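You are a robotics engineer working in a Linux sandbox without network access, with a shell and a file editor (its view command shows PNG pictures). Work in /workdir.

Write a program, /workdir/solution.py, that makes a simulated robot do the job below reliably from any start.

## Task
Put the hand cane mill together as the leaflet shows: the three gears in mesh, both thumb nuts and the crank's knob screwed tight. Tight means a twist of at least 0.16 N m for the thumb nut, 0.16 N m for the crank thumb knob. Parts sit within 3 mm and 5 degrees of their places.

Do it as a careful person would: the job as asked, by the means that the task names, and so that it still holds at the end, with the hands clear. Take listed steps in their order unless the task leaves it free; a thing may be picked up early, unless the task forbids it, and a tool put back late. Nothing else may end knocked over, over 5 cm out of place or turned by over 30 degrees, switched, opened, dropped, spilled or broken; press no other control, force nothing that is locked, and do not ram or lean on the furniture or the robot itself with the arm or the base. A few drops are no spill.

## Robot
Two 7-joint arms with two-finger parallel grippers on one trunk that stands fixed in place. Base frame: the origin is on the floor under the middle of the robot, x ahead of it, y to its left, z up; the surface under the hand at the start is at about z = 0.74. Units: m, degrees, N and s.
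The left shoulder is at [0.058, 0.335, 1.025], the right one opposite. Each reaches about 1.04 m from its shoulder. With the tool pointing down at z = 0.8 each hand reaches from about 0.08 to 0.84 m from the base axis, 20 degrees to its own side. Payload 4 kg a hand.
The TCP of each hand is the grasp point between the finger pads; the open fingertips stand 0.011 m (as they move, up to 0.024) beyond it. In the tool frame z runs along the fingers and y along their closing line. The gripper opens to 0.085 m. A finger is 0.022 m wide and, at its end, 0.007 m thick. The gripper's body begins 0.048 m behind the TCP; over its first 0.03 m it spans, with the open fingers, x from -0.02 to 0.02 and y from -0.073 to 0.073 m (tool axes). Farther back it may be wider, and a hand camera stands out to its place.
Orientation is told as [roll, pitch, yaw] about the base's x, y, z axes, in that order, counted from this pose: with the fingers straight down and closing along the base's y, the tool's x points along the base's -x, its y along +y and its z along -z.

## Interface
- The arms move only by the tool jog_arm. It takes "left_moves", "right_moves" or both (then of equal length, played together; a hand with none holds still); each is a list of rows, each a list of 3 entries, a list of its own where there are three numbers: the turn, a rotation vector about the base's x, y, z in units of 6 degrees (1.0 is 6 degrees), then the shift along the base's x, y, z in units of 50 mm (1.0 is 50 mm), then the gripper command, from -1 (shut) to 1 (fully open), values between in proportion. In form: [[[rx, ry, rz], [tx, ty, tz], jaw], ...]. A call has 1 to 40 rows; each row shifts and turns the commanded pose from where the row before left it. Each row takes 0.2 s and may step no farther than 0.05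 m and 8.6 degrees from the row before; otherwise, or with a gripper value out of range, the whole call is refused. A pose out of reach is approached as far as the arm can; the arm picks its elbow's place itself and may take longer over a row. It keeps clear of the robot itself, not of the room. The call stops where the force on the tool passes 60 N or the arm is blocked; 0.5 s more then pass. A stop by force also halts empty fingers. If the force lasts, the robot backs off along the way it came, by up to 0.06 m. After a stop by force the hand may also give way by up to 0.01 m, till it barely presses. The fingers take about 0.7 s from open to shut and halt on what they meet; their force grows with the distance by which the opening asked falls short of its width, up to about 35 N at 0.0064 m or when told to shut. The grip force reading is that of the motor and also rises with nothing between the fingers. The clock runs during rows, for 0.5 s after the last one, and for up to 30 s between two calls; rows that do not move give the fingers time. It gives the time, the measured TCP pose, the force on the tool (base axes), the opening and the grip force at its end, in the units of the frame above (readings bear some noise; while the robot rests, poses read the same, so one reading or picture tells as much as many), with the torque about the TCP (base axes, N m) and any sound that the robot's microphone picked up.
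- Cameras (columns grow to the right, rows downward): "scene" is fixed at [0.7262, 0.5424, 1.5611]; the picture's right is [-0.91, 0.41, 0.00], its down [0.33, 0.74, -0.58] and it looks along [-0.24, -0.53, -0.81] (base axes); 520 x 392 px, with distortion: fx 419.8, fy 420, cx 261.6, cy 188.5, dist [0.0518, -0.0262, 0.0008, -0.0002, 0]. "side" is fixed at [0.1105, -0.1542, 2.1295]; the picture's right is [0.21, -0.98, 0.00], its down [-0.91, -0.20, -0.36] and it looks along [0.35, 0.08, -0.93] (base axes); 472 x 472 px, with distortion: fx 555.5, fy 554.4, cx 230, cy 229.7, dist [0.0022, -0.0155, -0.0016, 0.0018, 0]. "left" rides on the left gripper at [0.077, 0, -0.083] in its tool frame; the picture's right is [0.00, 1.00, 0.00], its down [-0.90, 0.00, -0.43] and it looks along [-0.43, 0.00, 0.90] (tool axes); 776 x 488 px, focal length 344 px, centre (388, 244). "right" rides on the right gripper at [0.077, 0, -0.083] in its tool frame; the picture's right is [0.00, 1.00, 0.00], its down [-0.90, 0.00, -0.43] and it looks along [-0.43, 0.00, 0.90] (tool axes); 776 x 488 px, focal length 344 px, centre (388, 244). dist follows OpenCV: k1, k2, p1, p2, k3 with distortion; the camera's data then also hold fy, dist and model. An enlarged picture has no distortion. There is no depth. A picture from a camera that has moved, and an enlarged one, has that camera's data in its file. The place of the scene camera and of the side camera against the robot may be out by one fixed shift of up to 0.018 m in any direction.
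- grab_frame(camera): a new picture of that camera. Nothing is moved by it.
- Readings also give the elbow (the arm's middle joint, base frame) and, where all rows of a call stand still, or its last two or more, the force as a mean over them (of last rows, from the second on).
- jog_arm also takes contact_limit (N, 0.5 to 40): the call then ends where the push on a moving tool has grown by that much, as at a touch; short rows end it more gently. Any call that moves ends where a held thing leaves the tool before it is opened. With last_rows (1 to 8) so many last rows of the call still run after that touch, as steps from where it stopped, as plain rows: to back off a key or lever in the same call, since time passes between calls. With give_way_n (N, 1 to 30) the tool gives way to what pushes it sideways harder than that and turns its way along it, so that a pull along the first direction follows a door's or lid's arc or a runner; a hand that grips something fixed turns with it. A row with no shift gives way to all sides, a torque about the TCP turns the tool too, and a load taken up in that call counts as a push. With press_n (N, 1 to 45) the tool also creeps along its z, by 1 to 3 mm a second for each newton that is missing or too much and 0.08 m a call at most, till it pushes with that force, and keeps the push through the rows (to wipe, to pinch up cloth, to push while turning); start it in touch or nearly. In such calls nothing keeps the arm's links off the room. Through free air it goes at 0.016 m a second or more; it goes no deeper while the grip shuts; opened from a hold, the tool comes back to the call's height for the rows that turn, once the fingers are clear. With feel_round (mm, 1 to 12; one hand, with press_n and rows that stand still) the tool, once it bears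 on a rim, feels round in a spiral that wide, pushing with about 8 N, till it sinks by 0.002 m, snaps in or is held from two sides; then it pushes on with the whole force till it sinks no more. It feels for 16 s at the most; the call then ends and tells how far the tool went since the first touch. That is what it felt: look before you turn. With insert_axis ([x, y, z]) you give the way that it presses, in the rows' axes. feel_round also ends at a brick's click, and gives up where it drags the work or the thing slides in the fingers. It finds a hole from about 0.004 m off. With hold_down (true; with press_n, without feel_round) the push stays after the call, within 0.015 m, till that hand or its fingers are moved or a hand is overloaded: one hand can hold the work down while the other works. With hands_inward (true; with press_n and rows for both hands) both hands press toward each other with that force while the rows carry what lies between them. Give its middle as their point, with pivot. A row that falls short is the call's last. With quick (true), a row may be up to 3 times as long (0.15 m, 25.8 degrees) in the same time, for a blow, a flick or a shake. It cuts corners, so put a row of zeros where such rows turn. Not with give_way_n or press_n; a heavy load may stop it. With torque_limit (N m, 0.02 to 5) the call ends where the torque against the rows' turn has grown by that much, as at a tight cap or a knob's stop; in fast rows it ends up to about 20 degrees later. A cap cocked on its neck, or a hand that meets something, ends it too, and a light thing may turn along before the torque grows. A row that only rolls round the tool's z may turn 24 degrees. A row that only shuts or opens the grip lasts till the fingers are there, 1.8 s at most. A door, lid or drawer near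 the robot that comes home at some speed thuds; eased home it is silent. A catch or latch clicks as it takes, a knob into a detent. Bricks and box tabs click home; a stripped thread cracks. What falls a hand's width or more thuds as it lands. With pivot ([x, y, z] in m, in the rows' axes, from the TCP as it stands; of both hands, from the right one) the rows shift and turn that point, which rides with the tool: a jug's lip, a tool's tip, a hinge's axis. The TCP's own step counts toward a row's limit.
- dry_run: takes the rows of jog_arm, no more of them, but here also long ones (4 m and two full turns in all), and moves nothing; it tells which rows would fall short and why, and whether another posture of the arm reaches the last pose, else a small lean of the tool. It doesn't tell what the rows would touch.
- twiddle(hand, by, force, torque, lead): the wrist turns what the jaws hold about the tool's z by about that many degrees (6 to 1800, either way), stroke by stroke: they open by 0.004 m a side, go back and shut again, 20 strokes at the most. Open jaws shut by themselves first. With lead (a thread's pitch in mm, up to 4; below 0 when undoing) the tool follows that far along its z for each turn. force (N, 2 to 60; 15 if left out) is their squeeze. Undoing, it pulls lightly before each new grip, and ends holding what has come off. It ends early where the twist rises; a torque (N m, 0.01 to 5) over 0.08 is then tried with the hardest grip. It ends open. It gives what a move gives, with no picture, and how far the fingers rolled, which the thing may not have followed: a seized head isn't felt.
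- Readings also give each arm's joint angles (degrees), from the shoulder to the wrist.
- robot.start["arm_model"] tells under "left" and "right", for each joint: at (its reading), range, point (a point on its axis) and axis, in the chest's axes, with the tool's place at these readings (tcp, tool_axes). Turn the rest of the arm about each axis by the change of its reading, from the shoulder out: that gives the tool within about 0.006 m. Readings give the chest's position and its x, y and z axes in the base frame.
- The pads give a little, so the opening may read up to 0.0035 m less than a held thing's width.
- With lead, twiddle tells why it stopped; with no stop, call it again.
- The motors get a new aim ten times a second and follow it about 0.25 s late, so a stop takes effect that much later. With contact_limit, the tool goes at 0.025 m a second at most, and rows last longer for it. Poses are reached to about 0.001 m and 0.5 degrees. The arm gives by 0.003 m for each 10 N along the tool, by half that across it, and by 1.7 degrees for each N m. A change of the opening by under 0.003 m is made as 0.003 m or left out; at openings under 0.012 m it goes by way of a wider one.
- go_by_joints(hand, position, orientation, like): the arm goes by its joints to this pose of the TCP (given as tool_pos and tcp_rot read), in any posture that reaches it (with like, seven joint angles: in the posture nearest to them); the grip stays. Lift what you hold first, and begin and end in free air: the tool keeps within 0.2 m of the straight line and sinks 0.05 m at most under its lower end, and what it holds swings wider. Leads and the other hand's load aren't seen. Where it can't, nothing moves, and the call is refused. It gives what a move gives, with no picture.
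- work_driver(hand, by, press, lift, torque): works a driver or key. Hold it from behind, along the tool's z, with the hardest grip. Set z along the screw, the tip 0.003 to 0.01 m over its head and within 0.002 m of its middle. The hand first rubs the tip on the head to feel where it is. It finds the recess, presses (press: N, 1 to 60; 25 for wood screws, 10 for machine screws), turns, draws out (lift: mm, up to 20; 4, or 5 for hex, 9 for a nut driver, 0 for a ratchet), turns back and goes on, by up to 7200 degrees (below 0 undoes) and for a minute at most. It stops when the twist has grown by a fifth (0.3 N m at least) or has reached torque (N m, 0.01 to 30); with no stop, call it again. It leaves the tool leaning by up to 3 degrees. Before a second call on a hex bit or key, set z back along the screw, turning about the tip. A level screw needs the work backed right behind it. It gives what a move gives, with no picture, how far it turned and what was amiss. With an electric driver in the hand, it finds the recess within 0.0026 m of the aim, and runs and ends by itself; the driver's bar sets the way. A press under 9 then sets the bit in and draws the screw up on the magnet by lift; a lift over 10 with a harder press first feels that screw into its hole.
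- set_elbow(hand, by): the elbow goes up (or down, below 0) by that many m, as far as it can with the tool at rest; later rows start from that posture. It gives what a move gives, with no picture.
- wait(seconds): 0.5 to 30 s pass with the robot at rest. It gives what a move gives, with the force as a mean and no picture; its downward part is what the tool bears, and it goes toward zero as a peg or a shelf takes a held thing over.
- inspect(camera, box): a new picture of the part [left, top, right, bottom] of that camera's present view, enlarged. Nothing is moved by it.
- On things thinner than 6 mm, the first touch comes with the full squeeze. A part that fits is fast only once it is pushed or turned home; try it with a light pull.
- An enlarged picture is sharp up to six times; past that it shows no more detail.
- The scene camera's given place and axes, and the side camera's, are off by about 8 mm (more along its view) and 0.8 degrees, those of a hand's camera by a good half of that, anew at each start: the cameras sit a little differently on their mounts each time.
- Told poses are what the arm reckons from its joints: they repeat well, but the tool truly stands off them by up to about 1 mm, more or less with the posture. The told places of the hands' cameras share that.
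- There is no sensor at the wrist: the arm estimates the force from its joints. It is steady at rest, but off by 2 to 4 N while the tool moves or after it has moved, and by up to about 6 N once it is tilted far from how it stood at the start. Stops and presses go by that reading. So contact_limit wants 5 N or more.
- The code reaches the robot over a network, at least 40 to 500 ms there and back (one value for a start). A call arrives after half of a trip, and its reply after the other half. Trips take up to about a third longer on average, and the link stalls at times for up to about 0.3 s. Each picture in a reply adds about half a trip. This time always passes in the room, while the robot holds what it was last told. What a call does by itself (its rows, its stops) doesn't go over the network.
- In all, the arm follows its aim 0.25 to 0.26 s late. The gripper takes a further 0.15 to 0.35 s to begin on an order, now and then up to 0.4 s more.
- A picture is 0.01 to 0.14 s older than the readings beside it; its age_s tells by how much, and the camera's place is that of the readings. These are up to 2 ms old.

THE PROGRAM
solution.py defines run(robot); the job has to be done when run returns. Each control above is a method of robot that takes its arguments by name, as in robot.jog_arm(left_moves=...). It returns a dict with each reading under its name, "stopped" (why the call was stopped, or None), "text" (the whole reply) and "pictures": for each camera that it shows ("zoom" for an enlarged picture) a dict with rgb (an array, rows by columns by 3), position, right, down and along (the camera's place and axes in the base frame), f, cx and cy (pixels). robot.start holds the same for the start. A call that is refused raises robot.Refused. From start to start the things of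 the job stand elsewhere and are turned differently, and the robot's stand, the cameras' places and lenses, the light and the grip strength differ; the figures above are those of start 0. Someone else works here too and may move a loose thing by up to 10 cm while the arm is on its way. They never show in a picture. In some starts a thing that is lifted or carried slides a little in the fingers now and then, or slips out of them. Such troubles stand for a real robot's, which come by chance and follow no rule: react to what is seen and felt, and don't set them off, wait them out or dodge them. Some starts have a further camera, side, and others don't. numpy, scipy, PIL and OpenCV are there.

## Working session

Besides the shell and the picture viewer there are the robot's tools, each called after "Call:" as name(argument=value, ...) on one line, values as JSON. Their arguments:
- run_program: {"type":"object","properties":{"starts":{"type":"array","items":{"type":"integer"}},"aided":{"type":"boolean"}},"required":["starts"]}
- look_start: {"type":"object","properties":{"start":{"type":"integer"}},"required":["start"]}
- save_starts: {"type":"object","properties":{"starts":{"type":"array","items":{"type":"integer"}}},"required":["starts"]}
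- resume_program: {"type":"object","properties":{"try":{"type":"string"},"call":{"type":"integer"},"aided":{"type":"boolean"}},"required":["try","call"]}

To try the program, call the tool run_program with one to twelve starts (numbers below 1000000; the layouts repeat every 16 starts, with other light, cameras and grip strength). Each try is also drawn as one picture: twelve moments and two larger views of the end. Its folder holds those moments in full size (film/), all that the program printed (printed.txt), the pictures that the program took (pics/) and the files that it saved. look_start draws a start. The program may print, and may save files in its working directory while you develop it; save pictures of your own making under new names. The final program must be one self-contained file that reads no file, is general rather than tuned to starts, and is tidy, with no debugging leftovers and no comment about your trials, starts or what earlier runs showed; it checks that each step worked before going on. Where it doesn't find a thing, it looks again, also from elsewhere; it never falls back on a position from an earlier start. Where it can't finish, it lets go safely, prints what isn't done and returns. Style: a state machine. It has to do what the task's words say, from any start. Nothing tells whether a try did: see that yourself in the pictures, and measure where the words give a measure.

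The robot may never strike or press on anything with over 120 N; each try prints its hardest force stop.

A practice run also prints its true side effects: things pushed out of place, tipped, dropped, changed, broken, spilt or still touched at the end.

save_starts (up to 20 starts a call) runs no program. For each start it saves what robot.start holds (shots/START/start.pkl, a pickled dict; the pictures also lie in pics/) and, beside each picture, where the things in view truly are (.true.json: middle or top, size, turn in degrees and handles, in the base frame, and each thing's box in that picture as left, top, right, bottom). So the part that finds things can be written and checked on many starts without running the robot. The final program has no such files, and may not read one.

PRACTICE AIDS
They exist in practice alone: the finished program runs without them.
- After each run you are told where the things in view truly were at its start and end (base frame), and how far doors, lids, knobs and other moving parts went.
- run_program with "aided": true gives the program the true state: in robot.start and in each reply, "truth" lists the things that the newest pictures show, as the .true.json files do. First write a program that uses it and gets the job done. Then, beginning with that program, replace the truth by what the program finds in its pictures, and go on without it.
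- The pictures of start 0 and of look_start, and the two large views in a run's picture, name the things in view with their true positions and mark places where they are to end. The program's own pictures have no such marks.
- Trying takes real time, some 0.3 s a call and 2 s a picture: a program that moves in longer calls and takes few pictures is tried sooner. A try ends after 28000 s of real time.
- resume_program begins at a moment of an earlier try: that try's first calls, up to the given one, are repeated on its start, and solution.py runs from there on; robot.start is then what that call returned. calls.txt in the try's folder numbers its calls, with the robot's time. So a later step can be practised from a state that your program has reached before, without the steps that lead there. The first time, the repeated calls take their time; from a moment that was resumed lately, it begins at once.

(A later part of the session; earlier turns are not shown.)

```bash
cd /workdir; cat src/40_scene.py src/42_arm.py src/46_looking.py
```

```text
# ---------------------------------------------------------------- what stands where

FAR = 30 * MM

Top = collections.namedtuple("Top", "z x y")
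TABLE_TOP = Top(-30, (-440, 340), (-560, 620))
BOARD_TOP = Top(-22, (-170, 149), (-400, 400))
RAIL_TOPS = Top(-14, (55, 125), (-329, -201))
BASE_TOP = Top(0, (-68, 68), (-104, 104))
BRIDGE_TOP = Top(80, (-29, 29), (-98, 98))


class Thing:
    """A shape at its place; the hands keep margin (mm) away from it."""

    def __init__(self, shape, pose, margin):
        self.shape, self.pose, self.margin = shape, pose, margin * MM

    @property
    def middle(self):
        return self.pose(self.shape.middle)

    def distance(self, P):
        """The least distance of the points from this thing, counted up to FAR."""
        hull = self.pose(self.shape.hull)
        P = P[P[:, 2] < hull[:, 2].max() + FAR]
        P = P[((P > hull.min(0) - FAR) & (P < hull.max(0) + FAR)).all(1)]
        return min(self.shape.distance(self.pose.local(P)).min(), FAR) if len(P) else FAR


class Part(Thing):
    def __init__(self, kind, pose):
        super().__init__(kind.shape, pose, kind.margin)
        self.kind, self.step, self.tight = kind, None, False

    def trade_kinds(self, other):
        self.kind, other.kind = other.kind, self.kind
        self.shape, other.shape = self.kind.shape, other.kind.shape


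def over_seat(part, seat):
    return np.hypot(*(part.pose.p - seat.p)[:2]) < 8 * MM and part.pose.tilt < 25


def crowding(P, things):
    """A cost for how near the points come to the things; infinite within a thing's margin."""
    cost = 0.0
    for thing in things:
        margins = thing.distance(P) / thing.margin
        if margins < 1:
            return np.inf
        cost += 8 * max(0.0, 3 - margins) ** 2 / 2
    return cost


class Scene:
    """The base with its board and table, the parts, and whatever else is in the way."""

    def __init__(self, base):
        self.base = base
        self.table, self.board = Thing(TABLE, base, 0.7), Thing(BOARD, base, 0.7)
        self.fixed = [self.table, self.board, Thing(BASE, base, 1.0), Thing(FIXTURES, base, 1.0)]
        self.clutter, self.parts, self.vacated = [], [], []

    def things(self, *without):
        return [thing for thing in self.fixed + self.clutter + self.parts if thing not in without]

    def loose(self, *kinds):
        return [part for part in self.parts if part.kind in kinds and part.step is None]

    def forget(self, part):
        """Note that the part is not where it was thought to be."""
        self.parts.remove(part)
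        self.vacated.append(part)

    def seated(self):
        return [part for part in self.parts if part.step is not None]

    def seated_at(self, step):
        return next((part for part in self.parts if part.step is step), None)

    def roller_under(self, seat):
        rollers = [part for part in self.seated() if part.kind in ROLLERS]
        return min(rollers, key=lambda roller: np.linalg.norm(roller.pose.p - seat.p))

    def tops(self):
        """The level tops that a part can come to lie on, in the base's frame."""
        tops = [TABLE_TOP, BOARD_TOP, RAIL_TOPS, BASE_TOP]
        return tops + [BRIDGE_TOP for part in self.seated() if part.kind is BRIDGE]

    def depth(self, P, things):
        """How deep each point lies inside the things (below 0 outside them)."""
        return -np.min([thing.shape.distance(thing.pose.local(P)) for thing in things], 0)

    def has_room(self, kind, pose):
        solid = [thing for thing in self.things() if thing.shape is not FIXTURES]
        depth = self.depth(pose(np.vstack([kind.shape.middle, kind.shape.skin, kind.shape.flesh])), solid)
        return depth[0] < 0 and depth.max() < 4 * MM

    def missing(self, kind):
        return kind.count - sum(part.kind is kind for part in self.parts)

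    def without(self, part):
        scene = copy.copy(self)
        scene.parts = [other for other in self.parts if other is not part]
        return scene

    def mill(self):
        """The base with all that sits on it, in the base's frame."""
        return Assembly([(BASE, Pose())]
                        + [(part.shape, self.base.inverse() @ part.pose) for part in self.seated()])

    def occluders(self, *without):
        return [(thing.shape, thing.pose) for thing in self.things(self.table, self.board, *without)]


# ---------------------------------------------------------------- the arms

class Trouble(Exception):
    """A step did not go as it should."""


class NoWay(Trouble):
    """An arm can't get where it should."""


class Link:
    """The robot, with its latest readings."""

    def __init__(self, robot):
        self.robot, self.reading = robot, dict(robot.start)

    def call(self, control, **arguments):
        try:
            reply = getattr(self.robot, control)(**arguments)
        except self.robot.Refused as refusal:
            raise Trouble(f"{control} was refused: {refusal}")
        self.reading.update(reply)
        DEV.called(control, arguments, reply)  #DEV
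        return reply


def between(start, goal, shares, extra_roll=0):
    """Poses on the straight way to goal: the tool's axis swings over while the tool rolls about it."""
    swing = shortest_turn(start.axis, goal.axis)
    roll = Pose(R=(swing @ start.R).T @ goal.R).yaw + extra_roll
    swings = Rotation.from_rotvec(np.outer(shares, rotvec(swing)), degrees=True).as_matrix()
    rolls = Rotation.from_rotvec(np.outer(shares, UP * roll), degrees=True).as_matrix()
    return Pose(start.p + np.outer(shares, goal.p - start.p), swings @ start.R @ rolls)


def leg(start, goal, shift=0.045, degrees=8.0, extra_roll=0, eased=True):
    """The poses of a straight move, no farther apart than shift and degrees."""
    probe = between(start, goal, [0.0, 0.1], extra_roll)
    distance, angle = (10 * value for value in probe[0].gap(probe[1]))
    count = int(np.ceil(max(distance / shift, angle / degrees, 1e-3) * (1.55 if eased else 1)))
    shares = np.arange(1, count + 1) / count
    path = between(start, goal, shares * shares * (3 - 2 * shares) if eased else shares, extra_roll)
    return [path[k] for k in range(count)]


class Arm:
    """One arm with its gripper and its camera."""

    def __init__(self, link, name):
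        self.link, self.name, self.side = link, name, 1 if name == "left" else -1
        start, model = link.reading, link.reading["arm_model"][name]
        chest = Pose(start["chest position"], np.transpose(start["chest axes"]))
        shoulder, elbow, wrist, tcp = chest([*model["point"][1::2], model["tcp"]])
        self.shoulder = shoulder
        self.upper, self.fore, self.hand = np.linalg.norm(np.diff([shoulder, elbow, wrist, tcp], axis=0), axis=1)
        self.mount = Mount()
        self.lens = View(start["pictures"][name], self.mount)
        self.eye = self.pose.inverse() @ self.lens.told
        self.aim, self.opening = self.pose, FULL_OPENING
        self.load = self.hold = self.other = None
        self.span, self.shunned, self.bias = 0, [], np.zeros(3)

    def read(self, what):
        return np.array(self.link.reading[f"{self.name}_{what}"], float)

    @property
    def pose(self):
        R = Rotation.from_euler("xyz", self.read("tcp_rot"), degrees=True).as_matrix()
        return Pose(self.read("tool_pos"), R @ DOWN)

    @property
    def width(self):
        return int(np.clip(np.round(self.read("gripper_width") / MM), 0, FULL_OPENING))

    @property
    def body(self):
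        return Thing(gripper_shape(self.width), self.pose, 2.5)

    @property
    def pinching(self):
        """Whether the jaws are shut on something as wide as expected."""
        return self.opening == 0 and -4.5 < self.width - self.span < 2.5

    # ---- reach

    def posture(self, tool):
        """With the elbow up and out: the reach to spare (m), and the wrist's swivel, bend and roll."""
        reach = tool.p - tool.axis * self.hand - self.shoulder
        length, along = np.linalg.norm(reach, axis=-1, keepdims=True), unit(reach)
        outward = np.array([0, 0.2 * self.side, 1])
        elbow_hinge = unit(np.cross(outward, along))
        cosine = np.clip((self.fore ** 2 + length ** 2 - self.upper ** 2) / (2 * self.fore * length), -1, 1)
        forearm = along * cosine - np.cross(along, elbow_hinge) * np.sqrt(1 - cosine ** 2)
        hinge = np.cross(forearm, tool.axis)
        roll = np.degrees(np.arctan2(-dot(hinge, tool.R[..., 0]), -dot(hinge, tool.R[..., 1])))
        return (self.upper + self.fore - length[..., 0], angle_between(hinge, elbow_hinge),
                angle_between(forearm, tool.axis), roll)

    def strain(self, tool):
        """A cost for how hard the arm finds these tool poses; infinite where it can't take them."""
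        spare, swivel, bend, roll = self.posture(tool)
        cost = (40 * np.maximum(1 - spare / 0.035, 0) ** 2 + 0.03 * np.abs(roll)
                + 0.4 * np.maximum(np.abs(roll) - 100, 0) + np.maximum(35 - bend, 0)
                + np.maximum(bend - 103, 0) + 0.3 * np.maximum(swivel - 80, 0))
        for pose in self.shunned:
            alike = (np.linalg.norm(tool.p - pose.p, axis=-1) < 0.1) & ((tool.R * pose.R).sum((-1, -2)) > 2.96)
            cost = cost + 40 * alike
        able = ((spare > 0.004) & (spare < 0.42) & (np.abs(roll) < 152) & (swivel < 125)
                & (bend > 18) & (bend < 113))
        return np.where(able, cost, np.inf)

    def unwinding(self, start, goal):
        """The full turns of roll to add on the way to goal, so that the wrist stays in its range."""
        rolls = self.posture(between(start, goal, np.linspace(0, 1, 25)))[3]
        first = rolls[0] + 360 * np.round((self.side * self.read("joint angles")[6] - rolls[0]) / 360)
        return 360 * np.round((rolls[-1] - first - wrap(np.diff(rolls)).sum()) / 360)

    # ---- moving

    def rows(self, poses):
        jaw = float(2 * self.opening / FULL_OPENING - 1)
        return {f"{self.name}_moves": [[(rotvec(b.R @ a.R.T) / 6).tolist(), ((b.p - a.p) / 0.05).tolist(), jaw]
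                                       for a, b in zip([self.aim] + poses, poses)]}

    def can_follow(self, poses):
        stride = int(np.ceil(len(poses) / 39))
        return not any("fall short" in key for key in self.link.call("dry_run", **self.rows(poses[::-stride][::-1])))

    def track(self, aim=None):
        """Keep count of the commanded pose: the one aimed at, drawn toward the one that was reached."""
        on_course = aim is not None and aim.gap(self.pose)[0] < 1.6 * MM and aim.gap(self.pose)[1] < 1
        self.aim = between(aim, self.pose, [0.35])[0] if on_course else self.pose
        if self.load:
            self.load.pose = self.pose @ self.hold

    def play(self, poses, **options):
        """Run through the poses, and return why the arm stopped, if it did."""
        for k in range(0, len(poses), 40):
            stopped = self.link.call("jog_arm", **self.rows(poses[k:k + 40]), **options)["stopped"]
            if stopped or "press_n" in options or "give_way_n" in options:
                self.track()
            elif k + 40 < len(poses):
                self.aim = poses[k + 39]
            else:
                self.track(poses[-1])
            if stopped:
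                return stopped
        return None

    def follow(self, poses):
        """Run through the poses and come to rest."""
        stopped = self.play(poses + poses[-1:] * 2)
        if stopped and self.load is None and "left the tool" in stopped:
            nearest = int(np.argmin([pose.gap(self.pose) @ np.array([1, MM]) for pose in poses]))
            stopped = self.play(leg(self.aim, poses[nearest]) + poses[nearest:] + poses[-1:])
        if stopped:
            raise Trouble(f"the {self.name} arm was stopped: {stopped}")

    def move(self, goal, shift=0.03):
        self.follow(leg(self.aim, goal, shift))

    def settle(self, goal, point, tolerance, tries=3):
        """Bring the tool to goal, until a point that rides with it is that near its place sideways."""
        for _ in range(tries):
            self.move(goal, 0.015)
            if np.hypot(*(point - self.pose(goal.local(point)))[:2]) < tolerance:
                break

    def feel(self, goal, newtons):
        """Move straight toward goal, and tell whether a touch ended the move."""
        stopped = self.play(leg(self.aim, goal, 0.005, 3.0, eased=False) + [goal] * 2, contact_limit=newtons)
        if stopped and self.load and "left the tool" in stopped:
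            raise Trouble(f"the {self.load.kind.name} left the fingers")
        return bool(stopped)

    def press(self, newtons, rows=5, **options):
        """Push straight down with this force."""
        self.play([self.aim] * rows, press_n=newtons, insert_axis=[0, 0, -1], **options)

    def set_jaws(self, opening):
        self.opening = min(opening, FULL_OPENING)
        self.play([self.aim])

    def twiddle(self, degrees, torque):
        """Screw down what lies between the jaws, and tell whether the twist rose to the torque."""
        self.load = None
        reply = self.link.call("twiddle", hand=self.name, by=degrees, torque=torque, lead=THREAD_PITCH)
        self.opening = self.width
        self.track()
        return "twist" in (reply["stopped"] or "")

    # ---- looking

    def look(self, centre=None, radius=None):
        """A picture of the hand's camera: all of it, or enlarged about a ball."""
        if centre is None:
            picture = self.link.call("grab_frame", camera=self.name)["pictures"][self.name]
        else:
            picture = self.link.call("inspect", camera=self.name, box=self.box(centre, radius))["pictures"]["zoom"]
        view = View(picture, self.mount, [(fingers_shape(self.width), self.pose), (self.other.body.shape, self.other.pose)])
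        view.told.p = self.pose(self.eye.p)
        return view

    def box(self, centre, radius):
        lens = self.lens
        x, y, depth = (self.pose @ self.eye @ self.mount.error).local(centre)
        depth = max(depth, 0.03)
        share = np.clip(2 * lens.f * radius * np.hypot(depth, y) / depth ** 2 / lens.size[1], 1 / 6, 1)
        size = lens.size * share
        corner = np.clip(lens.centre + lens.f * np.array([x, y]) / depth - size / 2, 0, lens.size - size)
        return [float(value) for value in (*corner, *(corner + size))]


# ---------------------------------------------------------------- looking at a part closely

RESTING = stiffness((4, 4, 0.3), (0.15, 0.15, 10))
OFFERED = stiffness(2, (1, 1, 3))


def refit(part, views, others, known):
    """The part's pose in these views, near where it is thought to be."""
    spins = (0, -4, 4, -8, 8) if part.kind.period else (0,)
    poses = [part.pose.spun(spin) for spin in spins]
    views = [view.tinted(part.kind.looks.edge_tint) for view in views]
    return align(part.shape, poses, views, 6 * MM, known, 2, others)


def refit_square(roller, shift, view, others):
    """A seated roller's pose, by the square end of its shaft."""
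    shape, known = SQUARES[roller.kind], stiffness((0.6, 0.6, 0.4), (0.1, 0.1, 10))
    fits = [fit_pose(shape, roller.pose.shifted(shift).spun(spin), [view], known, 1.0, others)
            for spin in range(0, 90, 10)]
    return max(fits, key=lambda fit: fit.support)


def refit_held(part, tool, view):
    """The pose of a part between the pads: as it was, unless the picture shows that it slid or swung."""
    view, closing = view.tinted(part.kind.looks.edge_tint), tool.R[:, 1]
    across = unit(np.cross(closing, part.pose.axis))
    axes = np.column_stack([across, closing, np.cross(across, closing)])
    same = fit_pose(part.shape, part.pose, [view], stiffness((0.5, 0.3, 0.5), (0.3, 0.5, 1.5), axes), 0.6)
    pinch = tool((0, 0, 0.01))
    poses = [part.pose.turned(turn(closing, swing), pinch) for swing in range(-24, 25, 2)]
    shifts = grid_shifts(12 * MM, MM) @ axes[:, [0, 2, 1]].T
    edges = EdgeMap(view, np.linalg.norm(part.middle - view.camera.p), 0.5 * MM)
    fits = [fit_pose(part.shape, pose, [view], stiffness((2, 0.5, 2), (1, 3, 5), axes), 1.0)
            for _, pose in best_placings([edges], part.shape, poses, shifts, 3, 2 * MM)]
    moved = max(fits, key=lambda fit: fit.support)
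    DEV.log('   held same', same.support, same.count, (same.pose.p - part.pose.p) @ tool.R * 1000, rotvec(same.pose.R @ part.pose.R.T) @ tool.R, 'moved', moved.support, moved.count, (moved.pose.p - part.pose.p) @ tool.R * 1000, rotvec(moved.pose.R @ part.pose.R.T) @ tool.R)  #DEV
    return moved if moved.support > same.support + 0.08 else same


def sitting(scene, part, seat, entry, views):
    """How the part sits on the mill: in its seat, unless the views clearly show it higher."""
    mill, others, aligned = scene.mill(), scene.occluders(part), []
    for view in views:
        fit = fit_pose(mill, scene.base, [view], stiffness((0.8, 0.8, 0.5), 0.03), 1.2, [(part.shape, seat)])
        aligned.append(view.shifted(scene.base.p - fit.pose.p).tinted(part.kind.looks.edge_tint))
    known = stiffness((0.4, 0.4, 0.8), (0.7, 0.7, 5))
    home, *higher = [fit_pose(part.shape, seat.raised(height * MM), aligned, known, 1.0, others)
                     for height in np.arange(0, min(entry, 24) + 3, 3)]
    best = max(higher, key=lambda fit: fit.support)
    DEV.log('sitting', home.support, home.count, (home.pose.p - seat.p) * 1000, 'yaw', home.pose.yaw, 'higher', best.support, (best.pose.p - seat.p) * 1000); [DEV.show('check', v, [(part.shape, home.pose)], others) for v in aligned]  #DEV
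    return best if best.support > 1.12 * home.support + 0.02 else home
```

```bash
cd /workdir; cat src/44_planning.py src/50_survey.py
```

```text
# ---------------------------------------------------------------- planning moves and grips

STANDOFF = 80 * MM
HOVER = 12 * MM
PASSING_COST = 45
REGRIPPING_COST = 300

Placing = collections.namedtuple("Placing", "cost tool drop")
Taking = collections.namedtuple("Taking", "cost arm part grip")
Meeting = collections.namedtuple("Meeting", "cost grip pose")
NOWHERE = Placing(np.inf, None, 0)


def swept(width, poses):
    return np.vstack([pose(gripper_shape(min(width, FULL_OPENING)).skin) for pose in poses])


def lean_cost(tool):
    lean = angle_between(tool.axis, -UP)
    return np.where(lean < 70, 0.5 * lean + 1.5 * np.maximum(lean - 40, 0), np.inf)


def cheapest(bounds, evaluate, limit=np.inf, tries=400):
    """The best result of evaluate(index), trying the lowest bounds first while they can still win."""
    best = None
    for index in np.argsort(bounds)[:tries]:
        if bounds[index] >= limit:
            break
        result = evaluate(int(index))
        if result and result.cost < limit:
            best, limit = result, result.cost
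    return best


def within_reach(arm, tool):
    """The tool pose, drawn level toward the shoulder as far as the reach asks for."""
    inward = unit((arm.shoulder - tool.p) * [1, 1, 0])
    for _ in range(40):
        if arm.posture(tool)[0] > 0.01:
            break
        tool = tool.shifted(0.005 * inward)
    return tool


def routes(scene, arm, goal):
    """Free ways to the goal, the lowest first: up, across and down again."""
    start, things = arm.aim, scene.things(arm.load) + [arm.other.body]
    skin = gripper_shape(arm.width).skin
    if arm.load:
        skin = np.vstack([skin, arm.hold(arm.load.shape.skin)])

    def room(a, b, extra_roll=0):
        P = np.vstack([pose(skin) for pose in leg(a, b, 0.015, 6.0, extra_roll, eased=False)])
        return min(thing.distance(P) for thing in things)

    def via(tool, height):
        return within_reach(arm, tool.raised(max(height - tool.p[2], 0)))

    low, high = sorted((start.p[2], goal.p[2]))
    for height in [low, *np.arange(max(low + 0.02, high - 0.06), high + 0.3, 0.025)]:
        first, second = (start, goal) if height == low else (via(start, height), via(goal, height))
        extra_roll = arm.unwinding(first, second)
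        if room(first, second, extra_roll) > 20 * MM and min(room(start, first), room(second, goal)) > 0:
            pace = (0.035, 7.0) if arm.load else (0.045, 8.0)
            yield leg(start, first, *pace) + leg(first, second, *pace, extra_roll) + leg(second, goal, *pace)


def travel(scene, arm, goal):
    distance, angle = arm.pose.gap(goal)
    if distance < 8 * MM and angle < 3:
        return arm.move(goal)
    for path in itertools.islice(routes(scene, arm, goal), 3):
        if arm.can_follow(path):
            return arm.follow(path)
    arm.shunned.append(goal)
    raise NoWay(f"the {arm.name} arm finds no way there")


def viewpoints(arm, target, distances, leans, aside=0.0):
    """Tool poses that aim the camera at the target, with the lean of the line of sight."""
    cameras = []
    for distance, lean, heading, roll in itertools.product(distances, leans, range(0, 360, 30), range(0, 360, 30)):
        if lean > 0 or heading == 0:
            R = turn(turn_z(heading)[1], lean) @ DOWN @ turn_z(roll)
            cameras.append(Pose(target - R[:, 2] * distance, R @ turn((1, 0, 0), -aside)))
    return Pose.stack(cameras) @ arm.eye.inverse()


class Planner:
    """Finds the grips and tool poses that bring a part to its seat."""

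    def __init__(self, scene, step, seat):
        self.scene, self.step, self.kind = scene, step, step.kind
        self.seats = Pose.stack([seat.spun(a) for a in range(0, 360, step.period or 15)])
        self.checked = {}

    # ---- placing

    def placing_strain(self, arm, tools):
        cost = lean_cost(tools) + np.maximum(arm.strain(tools), arm.strain(tools.raised(self.step.entry * MM + HOVER)))
        return cost + self.step_cost(tools)

    def step_cost(self, tools):
        if self.kind in (NUT, KNOB):
            lean = angle_between(tools.axis, -UP)
            return np.where(lean < 8, 4 * lean, np.inf)
        return 0

    def placing_room(self, part, tool, width):
        """The cost of the crowding at the seat, and from how high the part has to be let go."""
        key = width, tuple(np.round(tool.p * 2000)), tuple(np.round(tool.R[:, 1:].ravel() * 100))
        if key not in self.checked:
            options = []
            for drop in sorted({0, self.kind.drop / 2, self.kind.drop}):
                low = tool.raised(drop * MM)
                down = swept(width, [low.raised(h * self.step.entry * MM) for h in (0, 0.3, 0.6, 1)])
                away = swept(width + 2 * LETTING_GO, [low.backed(d * STANDOFF) for d in (0, 0.2, 0.5, 1)])
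                options.append((crowding(np.vstack([down, away]), self.scene.things(part)) + drop, drop))
                if options[-1][0] < drop + 3:
                    break
            self.checked[key] = min(options)
        return self.checked[key]

    def placing(self, arm, part, hold, width, limit=np.inf, near=None):
        """The best way for this arm to seat the part as it holds it."""
        tools = self.seats @ hold.inverse()
        strains = self.placing_strain(arm, tools)
        if near is not None:
            strains = strains + 0.3 * angle_between(tools.R[..., 0], near.R[:, 0])

        def evaluate(k):
            cost, drop = self.placing_room(part, tools[k], width)
            return Placing(strains[k] + cost, tools[k], drop * MM)

        return cheapest(strains, evaluate, limit) or NOWHERE

    def placing_bounds(self, arm):
        if (arm, "bounds") not in self.checked:
            tools = self.seats[:, None] @ self.kind.holds.inverse()
            self.checked[arm, "bounds"] = self.placing_strain(arm, tools).min(0)
        return self.checked[arm, "bounds"]

    # ---- taking

    def taking_bounds(self, arm, part):
        tools = part.pose @ self.kind.tools
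        strains = [arm.strain(pose) for pose in (tools, tools.backed(STANDOFF), tools.raised(30 * MM))]
        return self.kind.costs + lean_cost(tools) + np.max(strains, 0) + self.sag(part.pose @ self.kind.tools, part.pose)

    def sag(self, tools, poses):
        """A cost for how hard a heavy part's weight twists it about the closing line."""
        if not self.kind.heavy:
            return 0
        lever = (poses @ at_mm(z=47)).p - (tools @ at_mm(z=12)).p
        return 2500 * np.maximum(np.abs(dot(np.cross(lever, UP), tools.R[..., 1])) - 0.008, 0)

    def taking_room(self, part, index):
        if not self.kind.admits(index):
            return np.inf
        grip = self.kind.grips[index]
        tool = part.pose @ grip.tool
        toward = swept(grip.width + 2 * SIDE_ROOM, [tool.backed(d * STANDOFF) for d in (0, 0.2, 0.5, 1)])
        up = swept(grip.width, [tool.raised(h * MM) for h in (0, 15, 35)])
        return crowding(np.vstack([toward, up]), self.scene.things(part))

    def direct(self, arm, part, limit):
        """The best grip with which this arm both takes and seats the part."""
        taking = self.taking_bounds(arm, part)

        def evaluate(k):
            grip = self.kind.grips[k]
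            cost = taking[k] + self.placing(arm, part, grip.hold, grip.width, limit - taking[k]).cost
            return cost < limit and Taking(cost + self.taking_room(part, k), arm, part, grip)

        return cheapest(taking + self.placing_bounds(arm), evaluate, limit, 1500)

    # ---- passing a part from hand to hand

    def final_grips(self, arm, part):
        """The grips with which this arm can seat the part, with their costs, the best first."""
        if arm not in self.checked:
            bounds, found = self.kind.costs + self.placing_bounds(arm), []
            for k in np.argsort(bounds)[:min(np.isfinite(bounds).sum(), 500)]:
                grip = self.kind.grips[k]
                cost = grip.cost + self.placing(arm, part, grip.hold, grip.width).cost
                if np.isfinite(cost) and self.kind.admits(int(k)):
                    found.append((cost, grip))
            self.checked[arm] = sorted(found, key=lambda entry: entry[0])
        return self.checked[arm]

    def meeting(self, giver, part, hold, width, limit=np.inf):
        """Where and how the other hand best takes the part from the giver."""
        held_by = Thing(gripper_shape(width), hold.inverse(), 2.0)
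        opened = Thing(gripper_shape(min(width + 2 * LETTING_GO, FULL_OPENING)), hold.inverse(), 2.0)
        options = self.final_grips(giver.other, part)

        def evaluate(k):
            cost, grip = options[k]
            toward = swept(grip.width + 2 * SIDE_ROOM, [grip.tool.backed(d * STANDOFF) for d in (0, 0.3, 1)])
            cost += crowding(toward, [held_by])
            if cost < limit:
                cost += crowding(swept(grip.width, [grip.tool]), [opened])
            place = cost < limit and self.meeting_place(giver, part, hold, width, grip)
            return place and Meeting(cost + place.cost, grip, place.pose)

        return cheapest([cost for cost, _ in options], evaluate, limit)

    def meeting_place(self, giver, part, hold, width, grip):
        tools = meeting_tools(giver.side).shifted(self.scene.base.p * [1, 0, 1])
        poses = tools @ hold
        takers = poses @ grip.tool
        costs = 100 * (tools.p[:, 2] - self.scene.base.p[2]) + self.sag(tools, poses) + self.sag(takers, poses)
        for arm, stack in ((giver, tools), (giver.other, takers)):
            costs = costs + np.maximum(arm.strain(stack), arm.strain(stack.backed(STANDOFF)))
            costs = costs + 0.5 * np.maximum(angle_between(stack.axis, -UP) - 75, 0)

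        def evaluate(k):
            P = np.vstack([swept(w, [tool, tool.backed(STANDOFF)])
                           for w, tool in ((width, tools[k]), (grip.width + 2 * SIDE_ROOM, takers[k]))]
                          + [poses[k](part.shape.skin)])
            free = all(thing.distance(P) > 25 * MM for thing in self.scene.things(part))
            return free and Meeting(costs[k] - 10, grip, poses[k])

        return cheapest(costs - 10, evaluate, tries=40)

    def relayed(self, arm, part, limit):
        """The best grip with which this arm takes the part to pass it on."""
        options = limit > PASSING_COST and self.final_grips(arm.other, part)
        if not options:
            return None
        taking, tried = self.taking_bounds(arm, part) + PASSING_COST, []

        def evaluate(k):
            grip, cost = self.kind.grips[k], taking[k] + self.taking_room(part, k)
            if cost + options[0][0] >= limit or len(tried) > 12:
                return None
            tried.append(k)
            meeting = self.meeting(arm, part, grip.hold, grip.width, limit - cost)
            return meeting and Taking(cost + meeting.cost, arm, part, grip)

        return cheapest(taking + options[0][0] + 10, evaluate, limit)

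    def anyhow(self, arm, part, limit):
        """The best grip with which this arm takes the part to set it down in a better place."""
        taking = self.taking_bounds(arm, part) + REGRIPPING_COST
        return cheapest(taking, lambda k: Taking(taking[k] + self.taking_room(part, k), arm, part, self.kind.grips[k]),
                        limit)

    def best_taking(self, arms, parts):
        best = None
        for plan, part, arm in itertools.product((self.direct, self.relayed, self.anyhow), parts, arms):
            best = plan(arm, part, best.cost if best else 3 * REGRIPPING_COST) or best
        return best


def setting_down(scene, arm):
    """A tool pose that rests the arm's load on a free place, upright if that can be."""
    part, kind = arm.load, arm.load.kind
    x, y = np.meshgrid(np.arange(-270, -90, 30), np.arange(-300, 360, 30))
    spots = np.column_stack([x.ravel(), y.ravel(), np.where(x.ravel() > BOARD_TOP.x[0], BOARD_TOP.z, TABLE_TOP.z)])
    spots = scene.base(spots[np.abs(spots[:, 0] - BOARD_TOP.x[0]) > kind.shape.radius / MM + 5] * MM)
    upper = [thing for thing in scene.things(part) if thing not in (scene.table, scene.board)]
    room = -scene.depth(spots + UP * 10 * MM, upper) - kind.shape.radius
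    spots, room = spots[room > 15 * MM], room[room > 15 * MM]
    rests = [at_mm(yaw=a) @ attitudes(kind, tilt)[0].spun(b) for tilt in kind.looks.rests
             for a in range(0, 360, 30) for b in (range(0, 360, 30) if tilt % 180 and kind.period != 180 else (0,))]
    tools = Pose.stack(rests) @ arm.hold.inverse()
    tools = Pose(tools.p + spots[:, None], np.broadcast_to(tools.R, (len(spots), *tools.R.shape)))
    costs = (lean_cost(tools) + np.maximum(arm.strain(tools), arm.strain(tools.backed(STANDOFF)))
             + [40 * (rest.tilt > 1) for rest in rests] + 600 * np.maximum(0.08 - room, 0)[:, None]
             + 60 * np.abs(spots[:, 1:2] - scene.base.p[1]))

    def evaluate(k):
        tool = tools[np.unravel_index(k, costs.shape)]
        P = swept(arm.span + 2 * LETTING_GO, [tool.backed(d * STANDOFF) for d in (0, 0.5, 1)])
        return Placing(costs.flat[k] + crowding(P, scene.things(part)), tool, 0)

    return cheapest(costs.ravel(), evaluate) or NOWHERE


def steadying(scene, arm, crank, knob_seat):
    """A tool pose that pinches the crank's counterweight, clear of the hand that turns the knob."""
    options = grips((*COUNTERWEIGHT, 14), 31, 7, pitches=(-90, -80, -70, -60, 60, 70, 80, 90))
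    tools = crank.pose @ Pose.stack([grip.tool for grip in options])
    things = scene.things(crank) + [Thing(TURNING_HAND, knob_seat, 6)]
    across = 0.5 * np.abs(angle_between(tools.R[..., 1], crank.pose.R[:, 1]) - 90)
    bounds = across + np.maximum(arm.strain(tools), arm.strain(tools.backed(STANDOFF)))

    def evaluate(k):
        P = swept(31 + 2 * SIDE_ROOM, [tools[k].backed(d * STANDOFF) for d in (0, 0.3, 1)])
        return Placing(bounds[k] + crowding(P, things), tools[k], 0)

    return cheapest(bounds, evaluate) or NOWHERE


@functools.lru_cache(maxsize=None)
def meeting_tools(side):
    """Poses in which a hand may hold a part out to the other, before the base and above its top."""
    spots = list(itertools.product((-0.22, -0.15), (-0.08, 0.04), (0.11, 0.16, 0.22)))
    turns = [turn_z(side * heading) @ turn((1, 0, 0), -side * lean) @ DOWN @ turn_z(roll)
             for heading in (0, 30) for lean in range(0, 91, 15) for roll in range(0, 360, 30)]
    return Pose.stack([Pose(spot, R) for spot in spots for R in turns])


# ---------------------------------------------------------------- getting to know the room

TABLE_HEIGHT = 0.74
BASE_HEIGHT = 30 * MM
TALLEST_PART = 150 * MM


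def parking_pose(arm):
    return Pose((0.40, 0.47 * arm.side, 1.04), turn_z(180 + 20 * arm.side) @ DOWN)


def park(scene, arm):
    if arm.pose.gap(parking_pose(arm))[0] > 0.03:
        travel(scene, arm, parking_pose(arm))


def go_to_best(scene, arm, tools, costs):
    """Take the cheapest of these tool poses that is free and can be reached."""
    costs = costs + arm.strain(tools) + 0.04 * angle_between(tools.R[..., 0], arm.pose.R[:, 0])
    things, failures = scene.things(arm.load) + [arm.other.body], 0
    for k in np.argsort(costs)[:min(np.isfinite(costs).sum(), 300)]:
        P = swept(arm.width, [tools[k]])
        if failures < 3 and all(thing.distance(P) > 22 * MM for thing in things):
            try:
                return travel(scene, arm, tools[k])
            except NoWay:
                failures += 1
    raise NoWay(f"the {arm.name} camera finds no place to look from")


def look_down(scene, arm, spot, height=0.33):
    """A whole picture from about straight above a spot."""
    tools = viewpoints(arm, spot, (height, height + 0.05), (0, 15, 30))
    cameras = tools @ arm.eye
    go_to_best(scene, arm, tools, 2 * angle_between(cameras.axis, -UP) + 100 * (cameras.p[:, 2] - spot[2]))
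    return arm.look()


def look_around(scene, arm, target, distances, leans, count, ignoring=None):
    """Come to one viewpoint after another, well apart and with the target in plain sight."""
    tools = viewpoints(arm, target, distances, leans)
    eyes = (tools @ arm.eye).p
    costs = 100 * np.linalg.norm(eyes - target, axis=1)
    for shape, pose in scene.occluders(ignoring):
        for offset in 12 * MM * np.array([(1, 0, 1), (-1, 0, 1), (0, 1, 1), (0, -1, 1)]):
            costs = costs + 15 * shape.hides(pose.local(eyes), pose.local(target + offset))
    for _ in range(count):
        go_to_best(scene, arm, tools, costs)
        yield
        costs = costs + 2 * np.maximum(40 - angle_between(eyes - target, arm.pose(arm.eye.p) - target), 0)


def wary(scene):
    """The scene while parts are unaccounted for: nothing may come as low as the tallest of them."""
    scene = copy.copy(scene)
    scene.clutter = scene.clutter + [Thing(TABLE, scene.base.raised(TALLEST_PART), 5)]
    return scene


def unexplored(base):
    scene = Scene(base)
    scene.clutter = [Thing(BACKGROUND, base, 5)]
    return wary(scene)


def find_base(arms):
    """Look over the table until the base shows."""
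    left, right = arms
    scene = unexplored(Pose((0.75, 0, TABLE_HEIGHT + BASE_HEIGHT)))
    for arm, x, y in ((right, 0.62, -0.17), (right, 0.70, -0.40), (left, 0.62, 0.20), (right, 0.40, -0.17)):
        park(scene, arm.other)
        view = look_down(scene, arm, np.array([x, y, TABLE_HEIGHT]), 0.42)
        poses = [Pose((x, y, scene.base.p[2]), turn_z(yaw)) for yaw in range(-180, 180, 3)]
        placings = best_placings([EdgeMap(view, 0.4, 2.5 * MM)], BASE, poses, grid_shifts(0.24, 0.005), 3, 0.03)
        fit = max((sight_base(view, pose) for _, pose in placings), key=lambda fit: fit.support)
        DEV.log('base', fit.support, fit.pose.p * 1000, fit.pose.yaw)  #DEV
        if fit.support > 0.4:
            return Pose((*fit.pose.p[:2], scene.base.p[2]), turn_z(fit.pose.yaw))
    raise Trouble("the mill's base is nowhere to be seen")


def calibrate(scene, arm):
    """Learn how the hand's camera truly sits, and return the base as this arm has it."""
    arm.set_jaws(55)
    view = arm.look(arm.pose((0.011, 0, -0.004)), 0.034)
    pads = sight_pads(view, arm.pose, float(arm.read("gripper_width")) / MM)
    anchor = (view, pads.pose, arm.pose) if pads.support > 0.5 else None
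    DEV.log('pads', arm.name, pads.support, arm.pose.local(pads.pose.p) * 1000)  #DEV
    arm.set_jaws(FULL_OPENING)
    target = scene.base.raised(0.02).p
    tools = viewpoints(arm, target, (0.28, 0.33), (0, 15, 30, 45), aside=-6)
    costs, sightings = 150 * np.linalg.norm(tools.p - target, axis=1), []
    for _ in range(6):
        go_to_best(scene, arm, tools, costs)
        view = arm.look(target, 0.115)
        fit = sight_base(view, scene.base)
        costs = costs + 1.5 * np.maximum(35 - angle_between(tools.axis, arm.pose.axis), 0)
        costs = costs + 0.3 * np.maximum(50 - angle_between(tools.R[..., 1], arm.pose.R[:, 1]), 0)
        if fit.support > 0.45:
            sightings.append((view, fit.pose))
        DEV.log('calib view', fit.support, fit.pose.p * 1000, fit.pose.yaw, fit.pose.tilt); DEV.show('calib', view, [(BASE, fit.pose)])  #DEV
        if len(sightings) >= (3 if anchor else 5):
            base, discord = solve_mount(arm.mount, sightings, scene.base, anchor)
            DEV.log('calib', arm.name, 'mount', arm.mount.error.p * 1000, rotvec(arm.mount.error.R), 'base', base.p * 1000, base.yaw, 'discord', discord)  #DEV
            if discord < 3:
                return base
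            arm.mount.error, sightings = Pose(), []
    raise Trouble(f"the {arm.name} camera can't be calibrated")


def survey(scene, arm, offset=0.0):
    """Pictures from above of this arm's side of the table."""
    views = []
    for k, y in enumerate((0, -0.22, -0.44) if arm.side < 0 else (0.22, 0.44)):
        for x in (-0.24, -0.04, 0.16)[::1 if k % 2 else -1]:
            views.append(look_down(scene, arm, scene.base((x - offset, y + offset, -BASE_HEIGHT))))
    return views
```

```bash
cd /workdir; cat src/48_finding.py; cat dev/build.py dev/off.py dev/ed.py dev/lg.sh; ls dev runs
```

```text
# ---------------------------------------------------------------- finding the parts

LOOSE = stiffness((4, 4, 2), (5, 5, 10))
Finding = collections.namedtuple("Finding", "score evidence kind pose")


@functools.lru_cache(maxsize=None)
def attitudes(kind, tilt):
    """The part at this tilt in all headings, its lowest point level with the origin and its middle above it."""
    shape, step = kind.shape, np.degrees(3.5 * MM / kind.shape.radius)
    if tilt % 180:
        headings = np.linspace(0, 360, int(360 * np.sin(np.radians(tilt)) ** 0.5 / step), endpoint=False)
        turns = [turn_z(a) @ turn((1, 0, 0), tilt) @ turn_z(b) for a in headings for b in kind.looks.spins]
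    else:
        spins = np.arange(0, kind.period, step) if kind.period > 90 else kind.looks.spins
        turns = [turn((1, 0, 0), tilt) @ turn_z(spin) for spin in spins]
    return [Pose((*(-R @ shape.middle)[:2], -(shape.skin @ R[2]).min()), R) for R in turns]


def footings(scene, top, step, slack, near=None):
    """A grid of the places on a top that are within slack of lying open, all or those near = (spot, radius)."""
    x, y = np.meshgrid(np.arange(*top.x, step / MM), np.arange(*top.y, step / MM))
    spots = scene.base(np.column_stack([x.ravel(), y.ravel(), np.full(x.size, top.z)]) * MM)
    if near:
        spots = spots[np.linalg.norm((spots - near[0])[:, :2], axis=1) < near[1]]
    probes = [(0, 0, 3 * MM)] + [(*turn_z(a)[0, :2] * slack, 3 * MM) for a in range(0, 360, 90)]
    return spots[np.any([scene.depth(spots + probe, scene.fixed[:3]) < 0 for probe in probes], 0)]


def likely_poses(scene, kind, maps, tilts, step, near):
    """Poses in which the part's edges and colour roughly agree with the pictures, with their scores."""
    found = []
    for top in scene.tops():
        grid = footings(scene, top, step, 0.7 * kind.shape.radius, near)
        for tilt in tilts if len(grid) else ():
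            poses = attitudes(kind, tilt)
            rise = poses[0](kind.shape.middle)
            seeing = np.array([m.lookup(m.free, grid + rise) for m in maps])
            blobs = sum(m.lookup(m.blobs(kind.looks.tint), grid + rise) for m in maps)
            likely = np.flatnonzero(blobs > 0.45 * np.maximum(seeing.sum(0), 1))
            likely = likely[scene.depth(grid[likely] + rise, scene.things()) < 0]
            tiles = np.floor((grid[likely, :2] - (near[0][:2] - near[1] if near else 0)) / 0.06) @ (1, 1000)
            for tile in np.unique(tiles):
                members = likely[tiles == tile]
                centre = grid[members].mean(0)
                watching = [m for m, share in zip(maps, seeing[:, members].mean(1)) if share > 0.3]
                watching.sort(key=lambda m: np.linalg.norm(m.view.camera.p - centre))
                found += best_placings(watching[:5], kind.shape, [pose.shifted(centre) for pose in poses],
                                       grid[members] - centre, 2, 3 * step)
    return sorted(found, key=lambda entry: -entry[0])


def colour_share(kind, pose, views, others):
    P, matches = pose(kind.shape.flesh), [np.zeros(1)]
    for view in views:
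        u, v = view.project(P[view.shows(P, others)]).round().astype(int).T
        matches.append(kind.looks.tint.match(view.hsv[v, u]))
    return float(np.concatenate(matches).mean())


def at_rest(scene, kind, pose):
    """The pose made exact, if it is nearly one in which the part lies on a level top."""
    tilt = min(kind.looks.rests, key=lambda rest: abs(rest - pose.tilt))
    if abs(tilt - pose.tilt) > np.degrees(1.5 * MM / kind.shape.radius) + 1:
        return None
    axis = unit(pose.axis * [1, 1, 0]) * np.sin(np.radians(tilt)) + UP * np.cos(np.radians(tilt))
    pose = pose.turned(shortest_turn(pose.axis, axis), pose(kind.shape.middle))
    bottom = pose(kind.shape.skin)[:, 2].min() - scene.base.p[2]
    gap = min((top.z * MM - bottom for top in scene.tops()), key=abs)
    return pose.raised(gap) if abs(gap) < 3 * MM else None


def judge(scene, kind, pose, views, end_mm):
    """Fit a likely pose closely, and rate it by its edges, its colour and the room that it has."""
    others, middle = scene.occluders(), pose(kind.shape.middle)
    views = sorted((view for view in views if view.shows(pose(kind.shape.flesh)).mean() > 0.3),
                   key=lambda view: np.linalg.norm(view.camera.p - middle))[:5]
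    edges = [view.tinted(kind.looks.edge_tint) for view in views]
    fit = fit_pose(kind.shape, pose, edges, LOOSE, 2.0, others, end_mm=end_mm)
    rest = at_rest(scene, kind, fit.pose)
    if rest:
        fit = fit_pose(kind.shape, rest, edges, RESTING, 0.8, others, end_mm=end_mm)
    score = ((fit.support - (0 if rest else 0.03)) * min(1, 0.4 + colour_share(kind, fit.pose, views, others))
             * min(1, 0.4 + 0.3 * sum(view.shows(fit.pose(kind.shape.flesh), others).mean() for view in views))
             * min(1, fit.count / 60) * scene.has_room(kind, fit.pose))
    return Finding(score, (score - 0.2) * fit.count, kind, fit.pose)


def findings(scene, kind, maps, tilts, step, count, near=None, end_mm=0.5):
    """The likeliest few poses, several to a place, fitted closely."""
    chosen = []
    for _, pose in likely_poses(scene, kind, maps, tilts, step, near):
        middle = pose(kind.shape.middle)
        rivals = [other for other in chosen if np.linalg.norm(other(kind.shape.middle) - middle) < 20 * MM]
        if len(chosen) < count and len(rivals) < (count if near and near[1] < FAR else 3):
            chosen.append(pose)
    return [judge(scene, kind, pose, [m.view for m in maps], end_mm) for pose in chosen]


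def find_leaflet(scene, views):
    """The leaflet on its stand behind the board; where it doesn't show, all that room counts as taken."""
    maps = [EdgeMap(view, 0.33, 2.5 * MM) for view in views]
    found = []
    for corner, x, y in itertools.product(LEAFLET_CORNERS, (188, 252, 316), range(-128, 129, 64)):
        poses = [scene.base @ at_mm(x, y, TABLE_TOP.z, yaw) for yaw in range(-36, 37, 2)]
        found += best_placings(maps, corner, poses, grid_shifts(32 * MM, 4 * MM), 3, 12 * MM)
    fits = [fit_pose(LEAFLET, pose, views, stiffness((5, 5, 0.3), (0.1, 0.1, 2)), 5, end_mm=0.8)
            for _, pose in sorted(found, key=lambda entry: -entry[0])[:16]]
    fit = max(fits, key=lambda fit: fit.support)
    DEV.log('leaflet', fit.support, scene.base.local(fit.pose.p) * 1000, fit.pose.yaw)  #DEV
    return Thing(LEAFLET, fit.pose, 5) if fit.support > 0.45 else Thing(BACKGROUND, scene.base, 5)


def find_cloths(scene, views):
    """Boxes round the orange patches on the table that are too large for a part."""
    x, y = np.meshgrid(np.arange(*TABLE_TOP.x, 5), np.arange(TABLE_TOP.y[0] - 100, TABLE_TOP.y[1], 5))
    grid = np.column_stack([x.ravel(), y.ravel(), np.full(x.size, TABLE_TOP.z + 15)])
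    P, votes, seeing = scene.base(grid * MM), np.zeros(len(grid)), np.zeros(len(grid))
    for view in views:
        seen = view.shows(P)
        u, v = view.project(P[seen]).round().astype(int).T
        votes[seen] += ORANGE.match(view.hsv[v, u])
        seeing += seen
    mask = (votes > 0.5 * np.maximum(seeing, 1)).reshape(x.shape).astype(np.uint8)
    mask = cv2.morphologyEx(cv2.morphologyEx(mask, cv2.MORPH_CLOSE, np.ones((3, 3))), cv2.MORPH_OPEN, np.ones((7, 7)))
    count, labels = cv2.connectedComponents(mask)
    cloths = []
    for patch in (grid[labels.ravel() == label, :2] for label in range(1, count)):
        if len(patch) * 5 * 5 > 80 * 80:
            middle, (length, width), yaw = cv2.minAreaRect(patch.astype(np.float32))
            shape = box_shape((-length / 2, length / 2), (-width / 2, width / 2), (0, 50))
            cloths.append(Thing(shape, scene.base @ at_mm(*middle, TABLE_TOP.z, yaw), 1))
            DEV.log('cloth', np.array(middle), length, width, yaw)  #DEV
    return cloths


def sort_rollers(scene, views):
    """Call that one of the loose rollers long which the long shape suits best."""
    def gain(part):
        rest = scene.without(part)
        return np.diff([judge(rest, kind, part.pose, views, 0.5).evidence for kind in (SHORT_ROLLER, LONG_ROLLER)])[0]

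    for long in scene.loose(LONG_ROLLER):
        long.trade_kinds(max([long] + scene.loose(SHORT_ROLLER), key=gain))


def find_parts(scene, views, near=None):
    """Add those of the missing parts that show in the views."""
    def doubted(finding):
        middle = finding.pose(finding.kind.shape.middle)
        refuted = sum(np.linalg.norm(part.middle - middle) < 8 * MM for part in scene.vacated)
        return finding._replace(score=finding.score * 0.75 ** refuted)

    maps = [EdgeMap(view, view.camera.p[2] - TABLE_HEIGHT, 1.4 * MM) for view in views]
    for family, leaning in itertools.product(FAMILIES, (False, True)):
        found = []
        for kind in filter(scene.missing, family):
            tilts = kind.looks.leans if leaning else kind.looks.rests
            step = 4 * MM if kind.shape.radius > 50 * MM else 3 * MM
            found += findings(scene, kind, maps, tilts, step, 3 * scene.missing(kind) + 5, near)
        DEV.log('  search', family[0].name, leaning, sorted((round(f.score, 2) for f in found), reverse=True)[:12]) if found else 0  #DEV
        for score, _, kind, pose in sorted(map(doubted, found), key=lambda finding: -finding.score):
            if score > 0.27 and scene.missing(kind) and scene.has_room(kind, pose):
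                scene.parts.append(Part(kind, pose))
                DEV.log('found', kind.name, score, pose(kind.shape.middle) * 1000, 'tilt', pose.tilt)  #DEV
                scene.parts[-1].score = score  #DEV
    sort_rollers(scene, views)


def forget_absent(scene, views):
    """Forget the loose parts that the views should show but don't, and tell whether there were any."""
    absent = []
    for part in scene.loose(*KINDS):
        others = scene.occluders(part)
        clear = [view for view in views if view.shows(part.pose(part.shape.flesh), others).mean() > 0.8
                 and np.linalg.norm(view.camera.p - part.middle) < 0.45]
        if len(clear) > 1:
            edges = [view.tinted(part.kind.looks.edge_tint) for view in clear]
            fit = fit_pose(part.shape, part.pose, edges, stiffness(1.5, 2), 1.5, others, end_mm=0.5)
            if fit.support < 0.2 or colour_share(part.kind, fit.pose, clear, others) < 0.2:
                absent.append(part)
                DEV.log('absent', part.kind.name, part.middle * 1000, fit.support, colour_share(part.kind, fit.pose, clear, others))  #DEV
    for part in absent:
        scene.forget(part)
    return bool(absent)


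def with_square(kind, pose, views, others):
    """The pose turned about its axis to where the part's square shows."""
    known = stiffness(0.3, (0.1, 0.1, 0.3 if kind is GEAR else 8), pose.R)
    fits = [fit_pose(SQUARES[kind], pose.spun(spin), views, known, 0.8, others)
            for spin in range(0, 90, 30 if kind is GEAR else 10)]
    best = max(fits, key=lambda fit: fit.support).pose
    DEV.log('   squares', np.array([f.support for f in fits]))  #DEV
    return pose.spun(Pose(R=pose.R.T @ best.R).yaw)


def identify(scene, part, views):
    """What lies where the part is thought to be, and exactly how, by close views of that place."""
    scene = scene.without(part)
    maps = [EdgeMap(view, np.linalg.norm(view.camera.p - part.middle), 0.8 * MM) for view in views]
    near, found = (part.middle, (18 if part.kind in ROLLERS else 9) * MM), []
    for kind in ROLLERS if part.kind in ROLLERS else [part.kind]:
        for tilts in kind.looks.rests, kind.looks.leans:
            found += findings(scene, kind, maps, tilts, 1.8 * MM, 4, near, 0.2)
        found.append(judge(scene, kind, part.pose, views, 0.2))
    best = max(found, key=lambda finding: finding.score)
    best = max((finding for finding in found if finding.score >= 0.9 * best.score), key=lambda finding: finding.evidence)
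    DEV.log('   identify', ' | '.join('%s %.2f %.0f t%.0f' % (f.kind.name[0], f.score, f.evidence, f.pose.tilt) for f in sorted(found, key=lambda f: -f.score)[:7]))  #DEV
    if best.kind in SQUARES:
        best = best._replace(pose=with_square(best.kind, best.pose, views, scene.occluders()))
    if best.kind is SLEEVE and dot(best.pose.axis, UP - 0.5 * unit(best.pose.p * [1, 1, 0])) < 0:
        best = best._replace(pose=best.pose @ Pose(2 * SLEEVE.shape.middle, turn((1, 0, 0), 180)))
    return best
import sys,glob,os,zlib,base64
A=sys.argv[1:]; final='final' in A
out=''
for f in sorted(glob.glob('/workdir/src/*.py')):
    t=open(f).read()
    if final: t=''.join(l for l in t.splitlines(True) if not l.rstrip().endswith('#DEV'))
    out+=t
    if f.endswith('00_header.py') and not final: out+=open('/workdir/dev/devlib.py').read()
if not final:
    out+='\n\ndef run(robot):\n    try: Job(robot).run()\n    except SystemExit: pass\n'
if 'resume' in A:
    run,call=A[A.index('resume')+1:][:2]
    blob=base64.b85encode(zlib.compress(open(f'/workdir/runs/{run}/s{int(call):04d}.pkl','rb').read()))
    out+=f'\n\nBLOB={blob!r}\ndef resume(job,state): job.run(state)\ndef run(robot):\n    try: resume(*DEV.load(BLOB,robot))\n    except SystemExit: pass\n'
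for a in A:
    if a.endswith('.py'): out+='\n\n'+open(a).read()
    if a.startswith('stop='): out+='\nDEV.stop=%s\n'%a[5:]
open('/workdir/solution.py','w').write(out.rstrip()+'\n'); compile(out,'solution.py','exec'); print(out.count('\n'),'lines',len(out),'bytes')
import sys,glob,os,types,zlib,base64,json
import numpy as np
np.set_printoptions(precision=3,suppress=True,linewidth=160)
src=''
for f in sorted(glob.glob('/workdir/src/*.py')):
    src+=open(f).read()
    if f.endswith('00_header.py'): src+=open('/workdir/dev/devlib.py').read()
open('/tmp/off_src.py','w').write(src)
exec(compile(src,'/tmp/off_src.py','exec'))
DEV.f=sys.stdout; DEV.show=lambda *a,**k:None
from PIL import Image
def state(run,call):
    job,st=DEV.load(base64.b85encode(zlib.compress(open(f'/workdir/runs/{run}/s{call:04d}.pkl','rb').read())),None); return job
def overlay(view,items,scale=1,crop=False,others=()):
    im=cv2.resize(view.rgb,None,fx=scale,fy=scale,interpolation=cv2.INTER_CUBIC).copy(); U=[]
    for s,pose in items:
        P,T=view.visible_edges(s,pose,others)
        uv=(view.project(pose(P))+0.5)*scale-0.5; U.append(uv)
        for u in uv: cv2.circle(im,(int(round(u[0]*8)),int(round(u[1]*8))),5,(255,0,255),-1,cv2.LINE_AA,3)
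    if crop and sum(map(len,U)):
        U=np.vstack(U); a=np.maximum(U.min(0)-25,0).astype(int); b=(U.max(0)+25).astype(int); im=im[a[1]:b[1],a[0]:b[0]]
    return im
def sheet(ims,cols,out='/tmp/a.png',width=None):
    rows=[]
    for i in range(0,len(ims),cols):
        r=ims[i:i+cols]; h=max(x.shape[0] for x in r)
        rows.append(np.hstack([np.pad(x,((0,h-x.shape[0]),(0,2),(0,0))) for x in r]))
    w=max(r.shape[1] for r in rows)
    M=np.vstack([np.pad(r,((0,2),(0,w-r.shape[1]),(0,0))) for r in rows])
    if width and M.shape[1]>width: M=cv2.resize(M,None,fx=width/M.shape[1],fy=width/M.shape[1],interpolation=cv2.INTER_AREA)
    Image.fromarray(M).save(out)
def sub(f,a,b,n=1):
    f='/workdir/src/'+f if not f.startswith('/') else f
    t=open(f).read(); assert t.count(a)>=1,(f,a); open(f,'w').write(t.replace(a,b) if n==0 else t.replace(a,b,n))
def between(f,a,b,new):
    f='/workdir/src/'+f; t=open(f).read(); i=t.index(a); j=t.index(b,i) if b else len(t); open(f,'w').write(t[:i]+new+t[j:])
#!/bin/bash
# lg.sh RUN FROM TO [exclude-regex] [width]
awk -v a=${2:-0} -v b=${3:-99999} '$1+0>=a && $1+0<=b' /workdir/runs/$1/log.txt | grep -Ev "${4:-zzzz}" | cut -c1-${5:-230} | sed -E 's/^([0-9]+) [0-9]+s/\1/'
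dev:
base.py
build.py
cal005.pkl
cal005.py
devlib.py
ed.py
lg.sh
m_base.py
m_parts.py
measure.py
mont.py
mounts.pkl
mounts_old.pkl
off.py
ov.py
sv.py
t1.py
t10.py
t11.py
t12.py
t13.py
t2.py
t20.py
t21.py
t22.py
t23.py
t3.py
t30.py
t31.py
t32.py
t33.py
t34.py
t35.py
t4.py
t5.py
t6.py
t7.py
t8.py
t9.py
x1.py
x2.py
x3.py
x4.py
xlib.py
xu.py

runs:
002_start0
003_start0
004_start0
004_start16
004_start32
005_start1
005_start11
005_start12
005_start13
005_start14
005_start2
005_start3
005_start6
005_start7
005_start9
007_start0
008_start0
008_start15
008_start4
009_start0
009_start4
010_start0
010_start15
010_start4
010_start8
011_start15
011_start4
011_start8
012_start15
013_start15
014_start15
015_start15
016_start15
017_start48
017_start49
017_start50
017_start62
```

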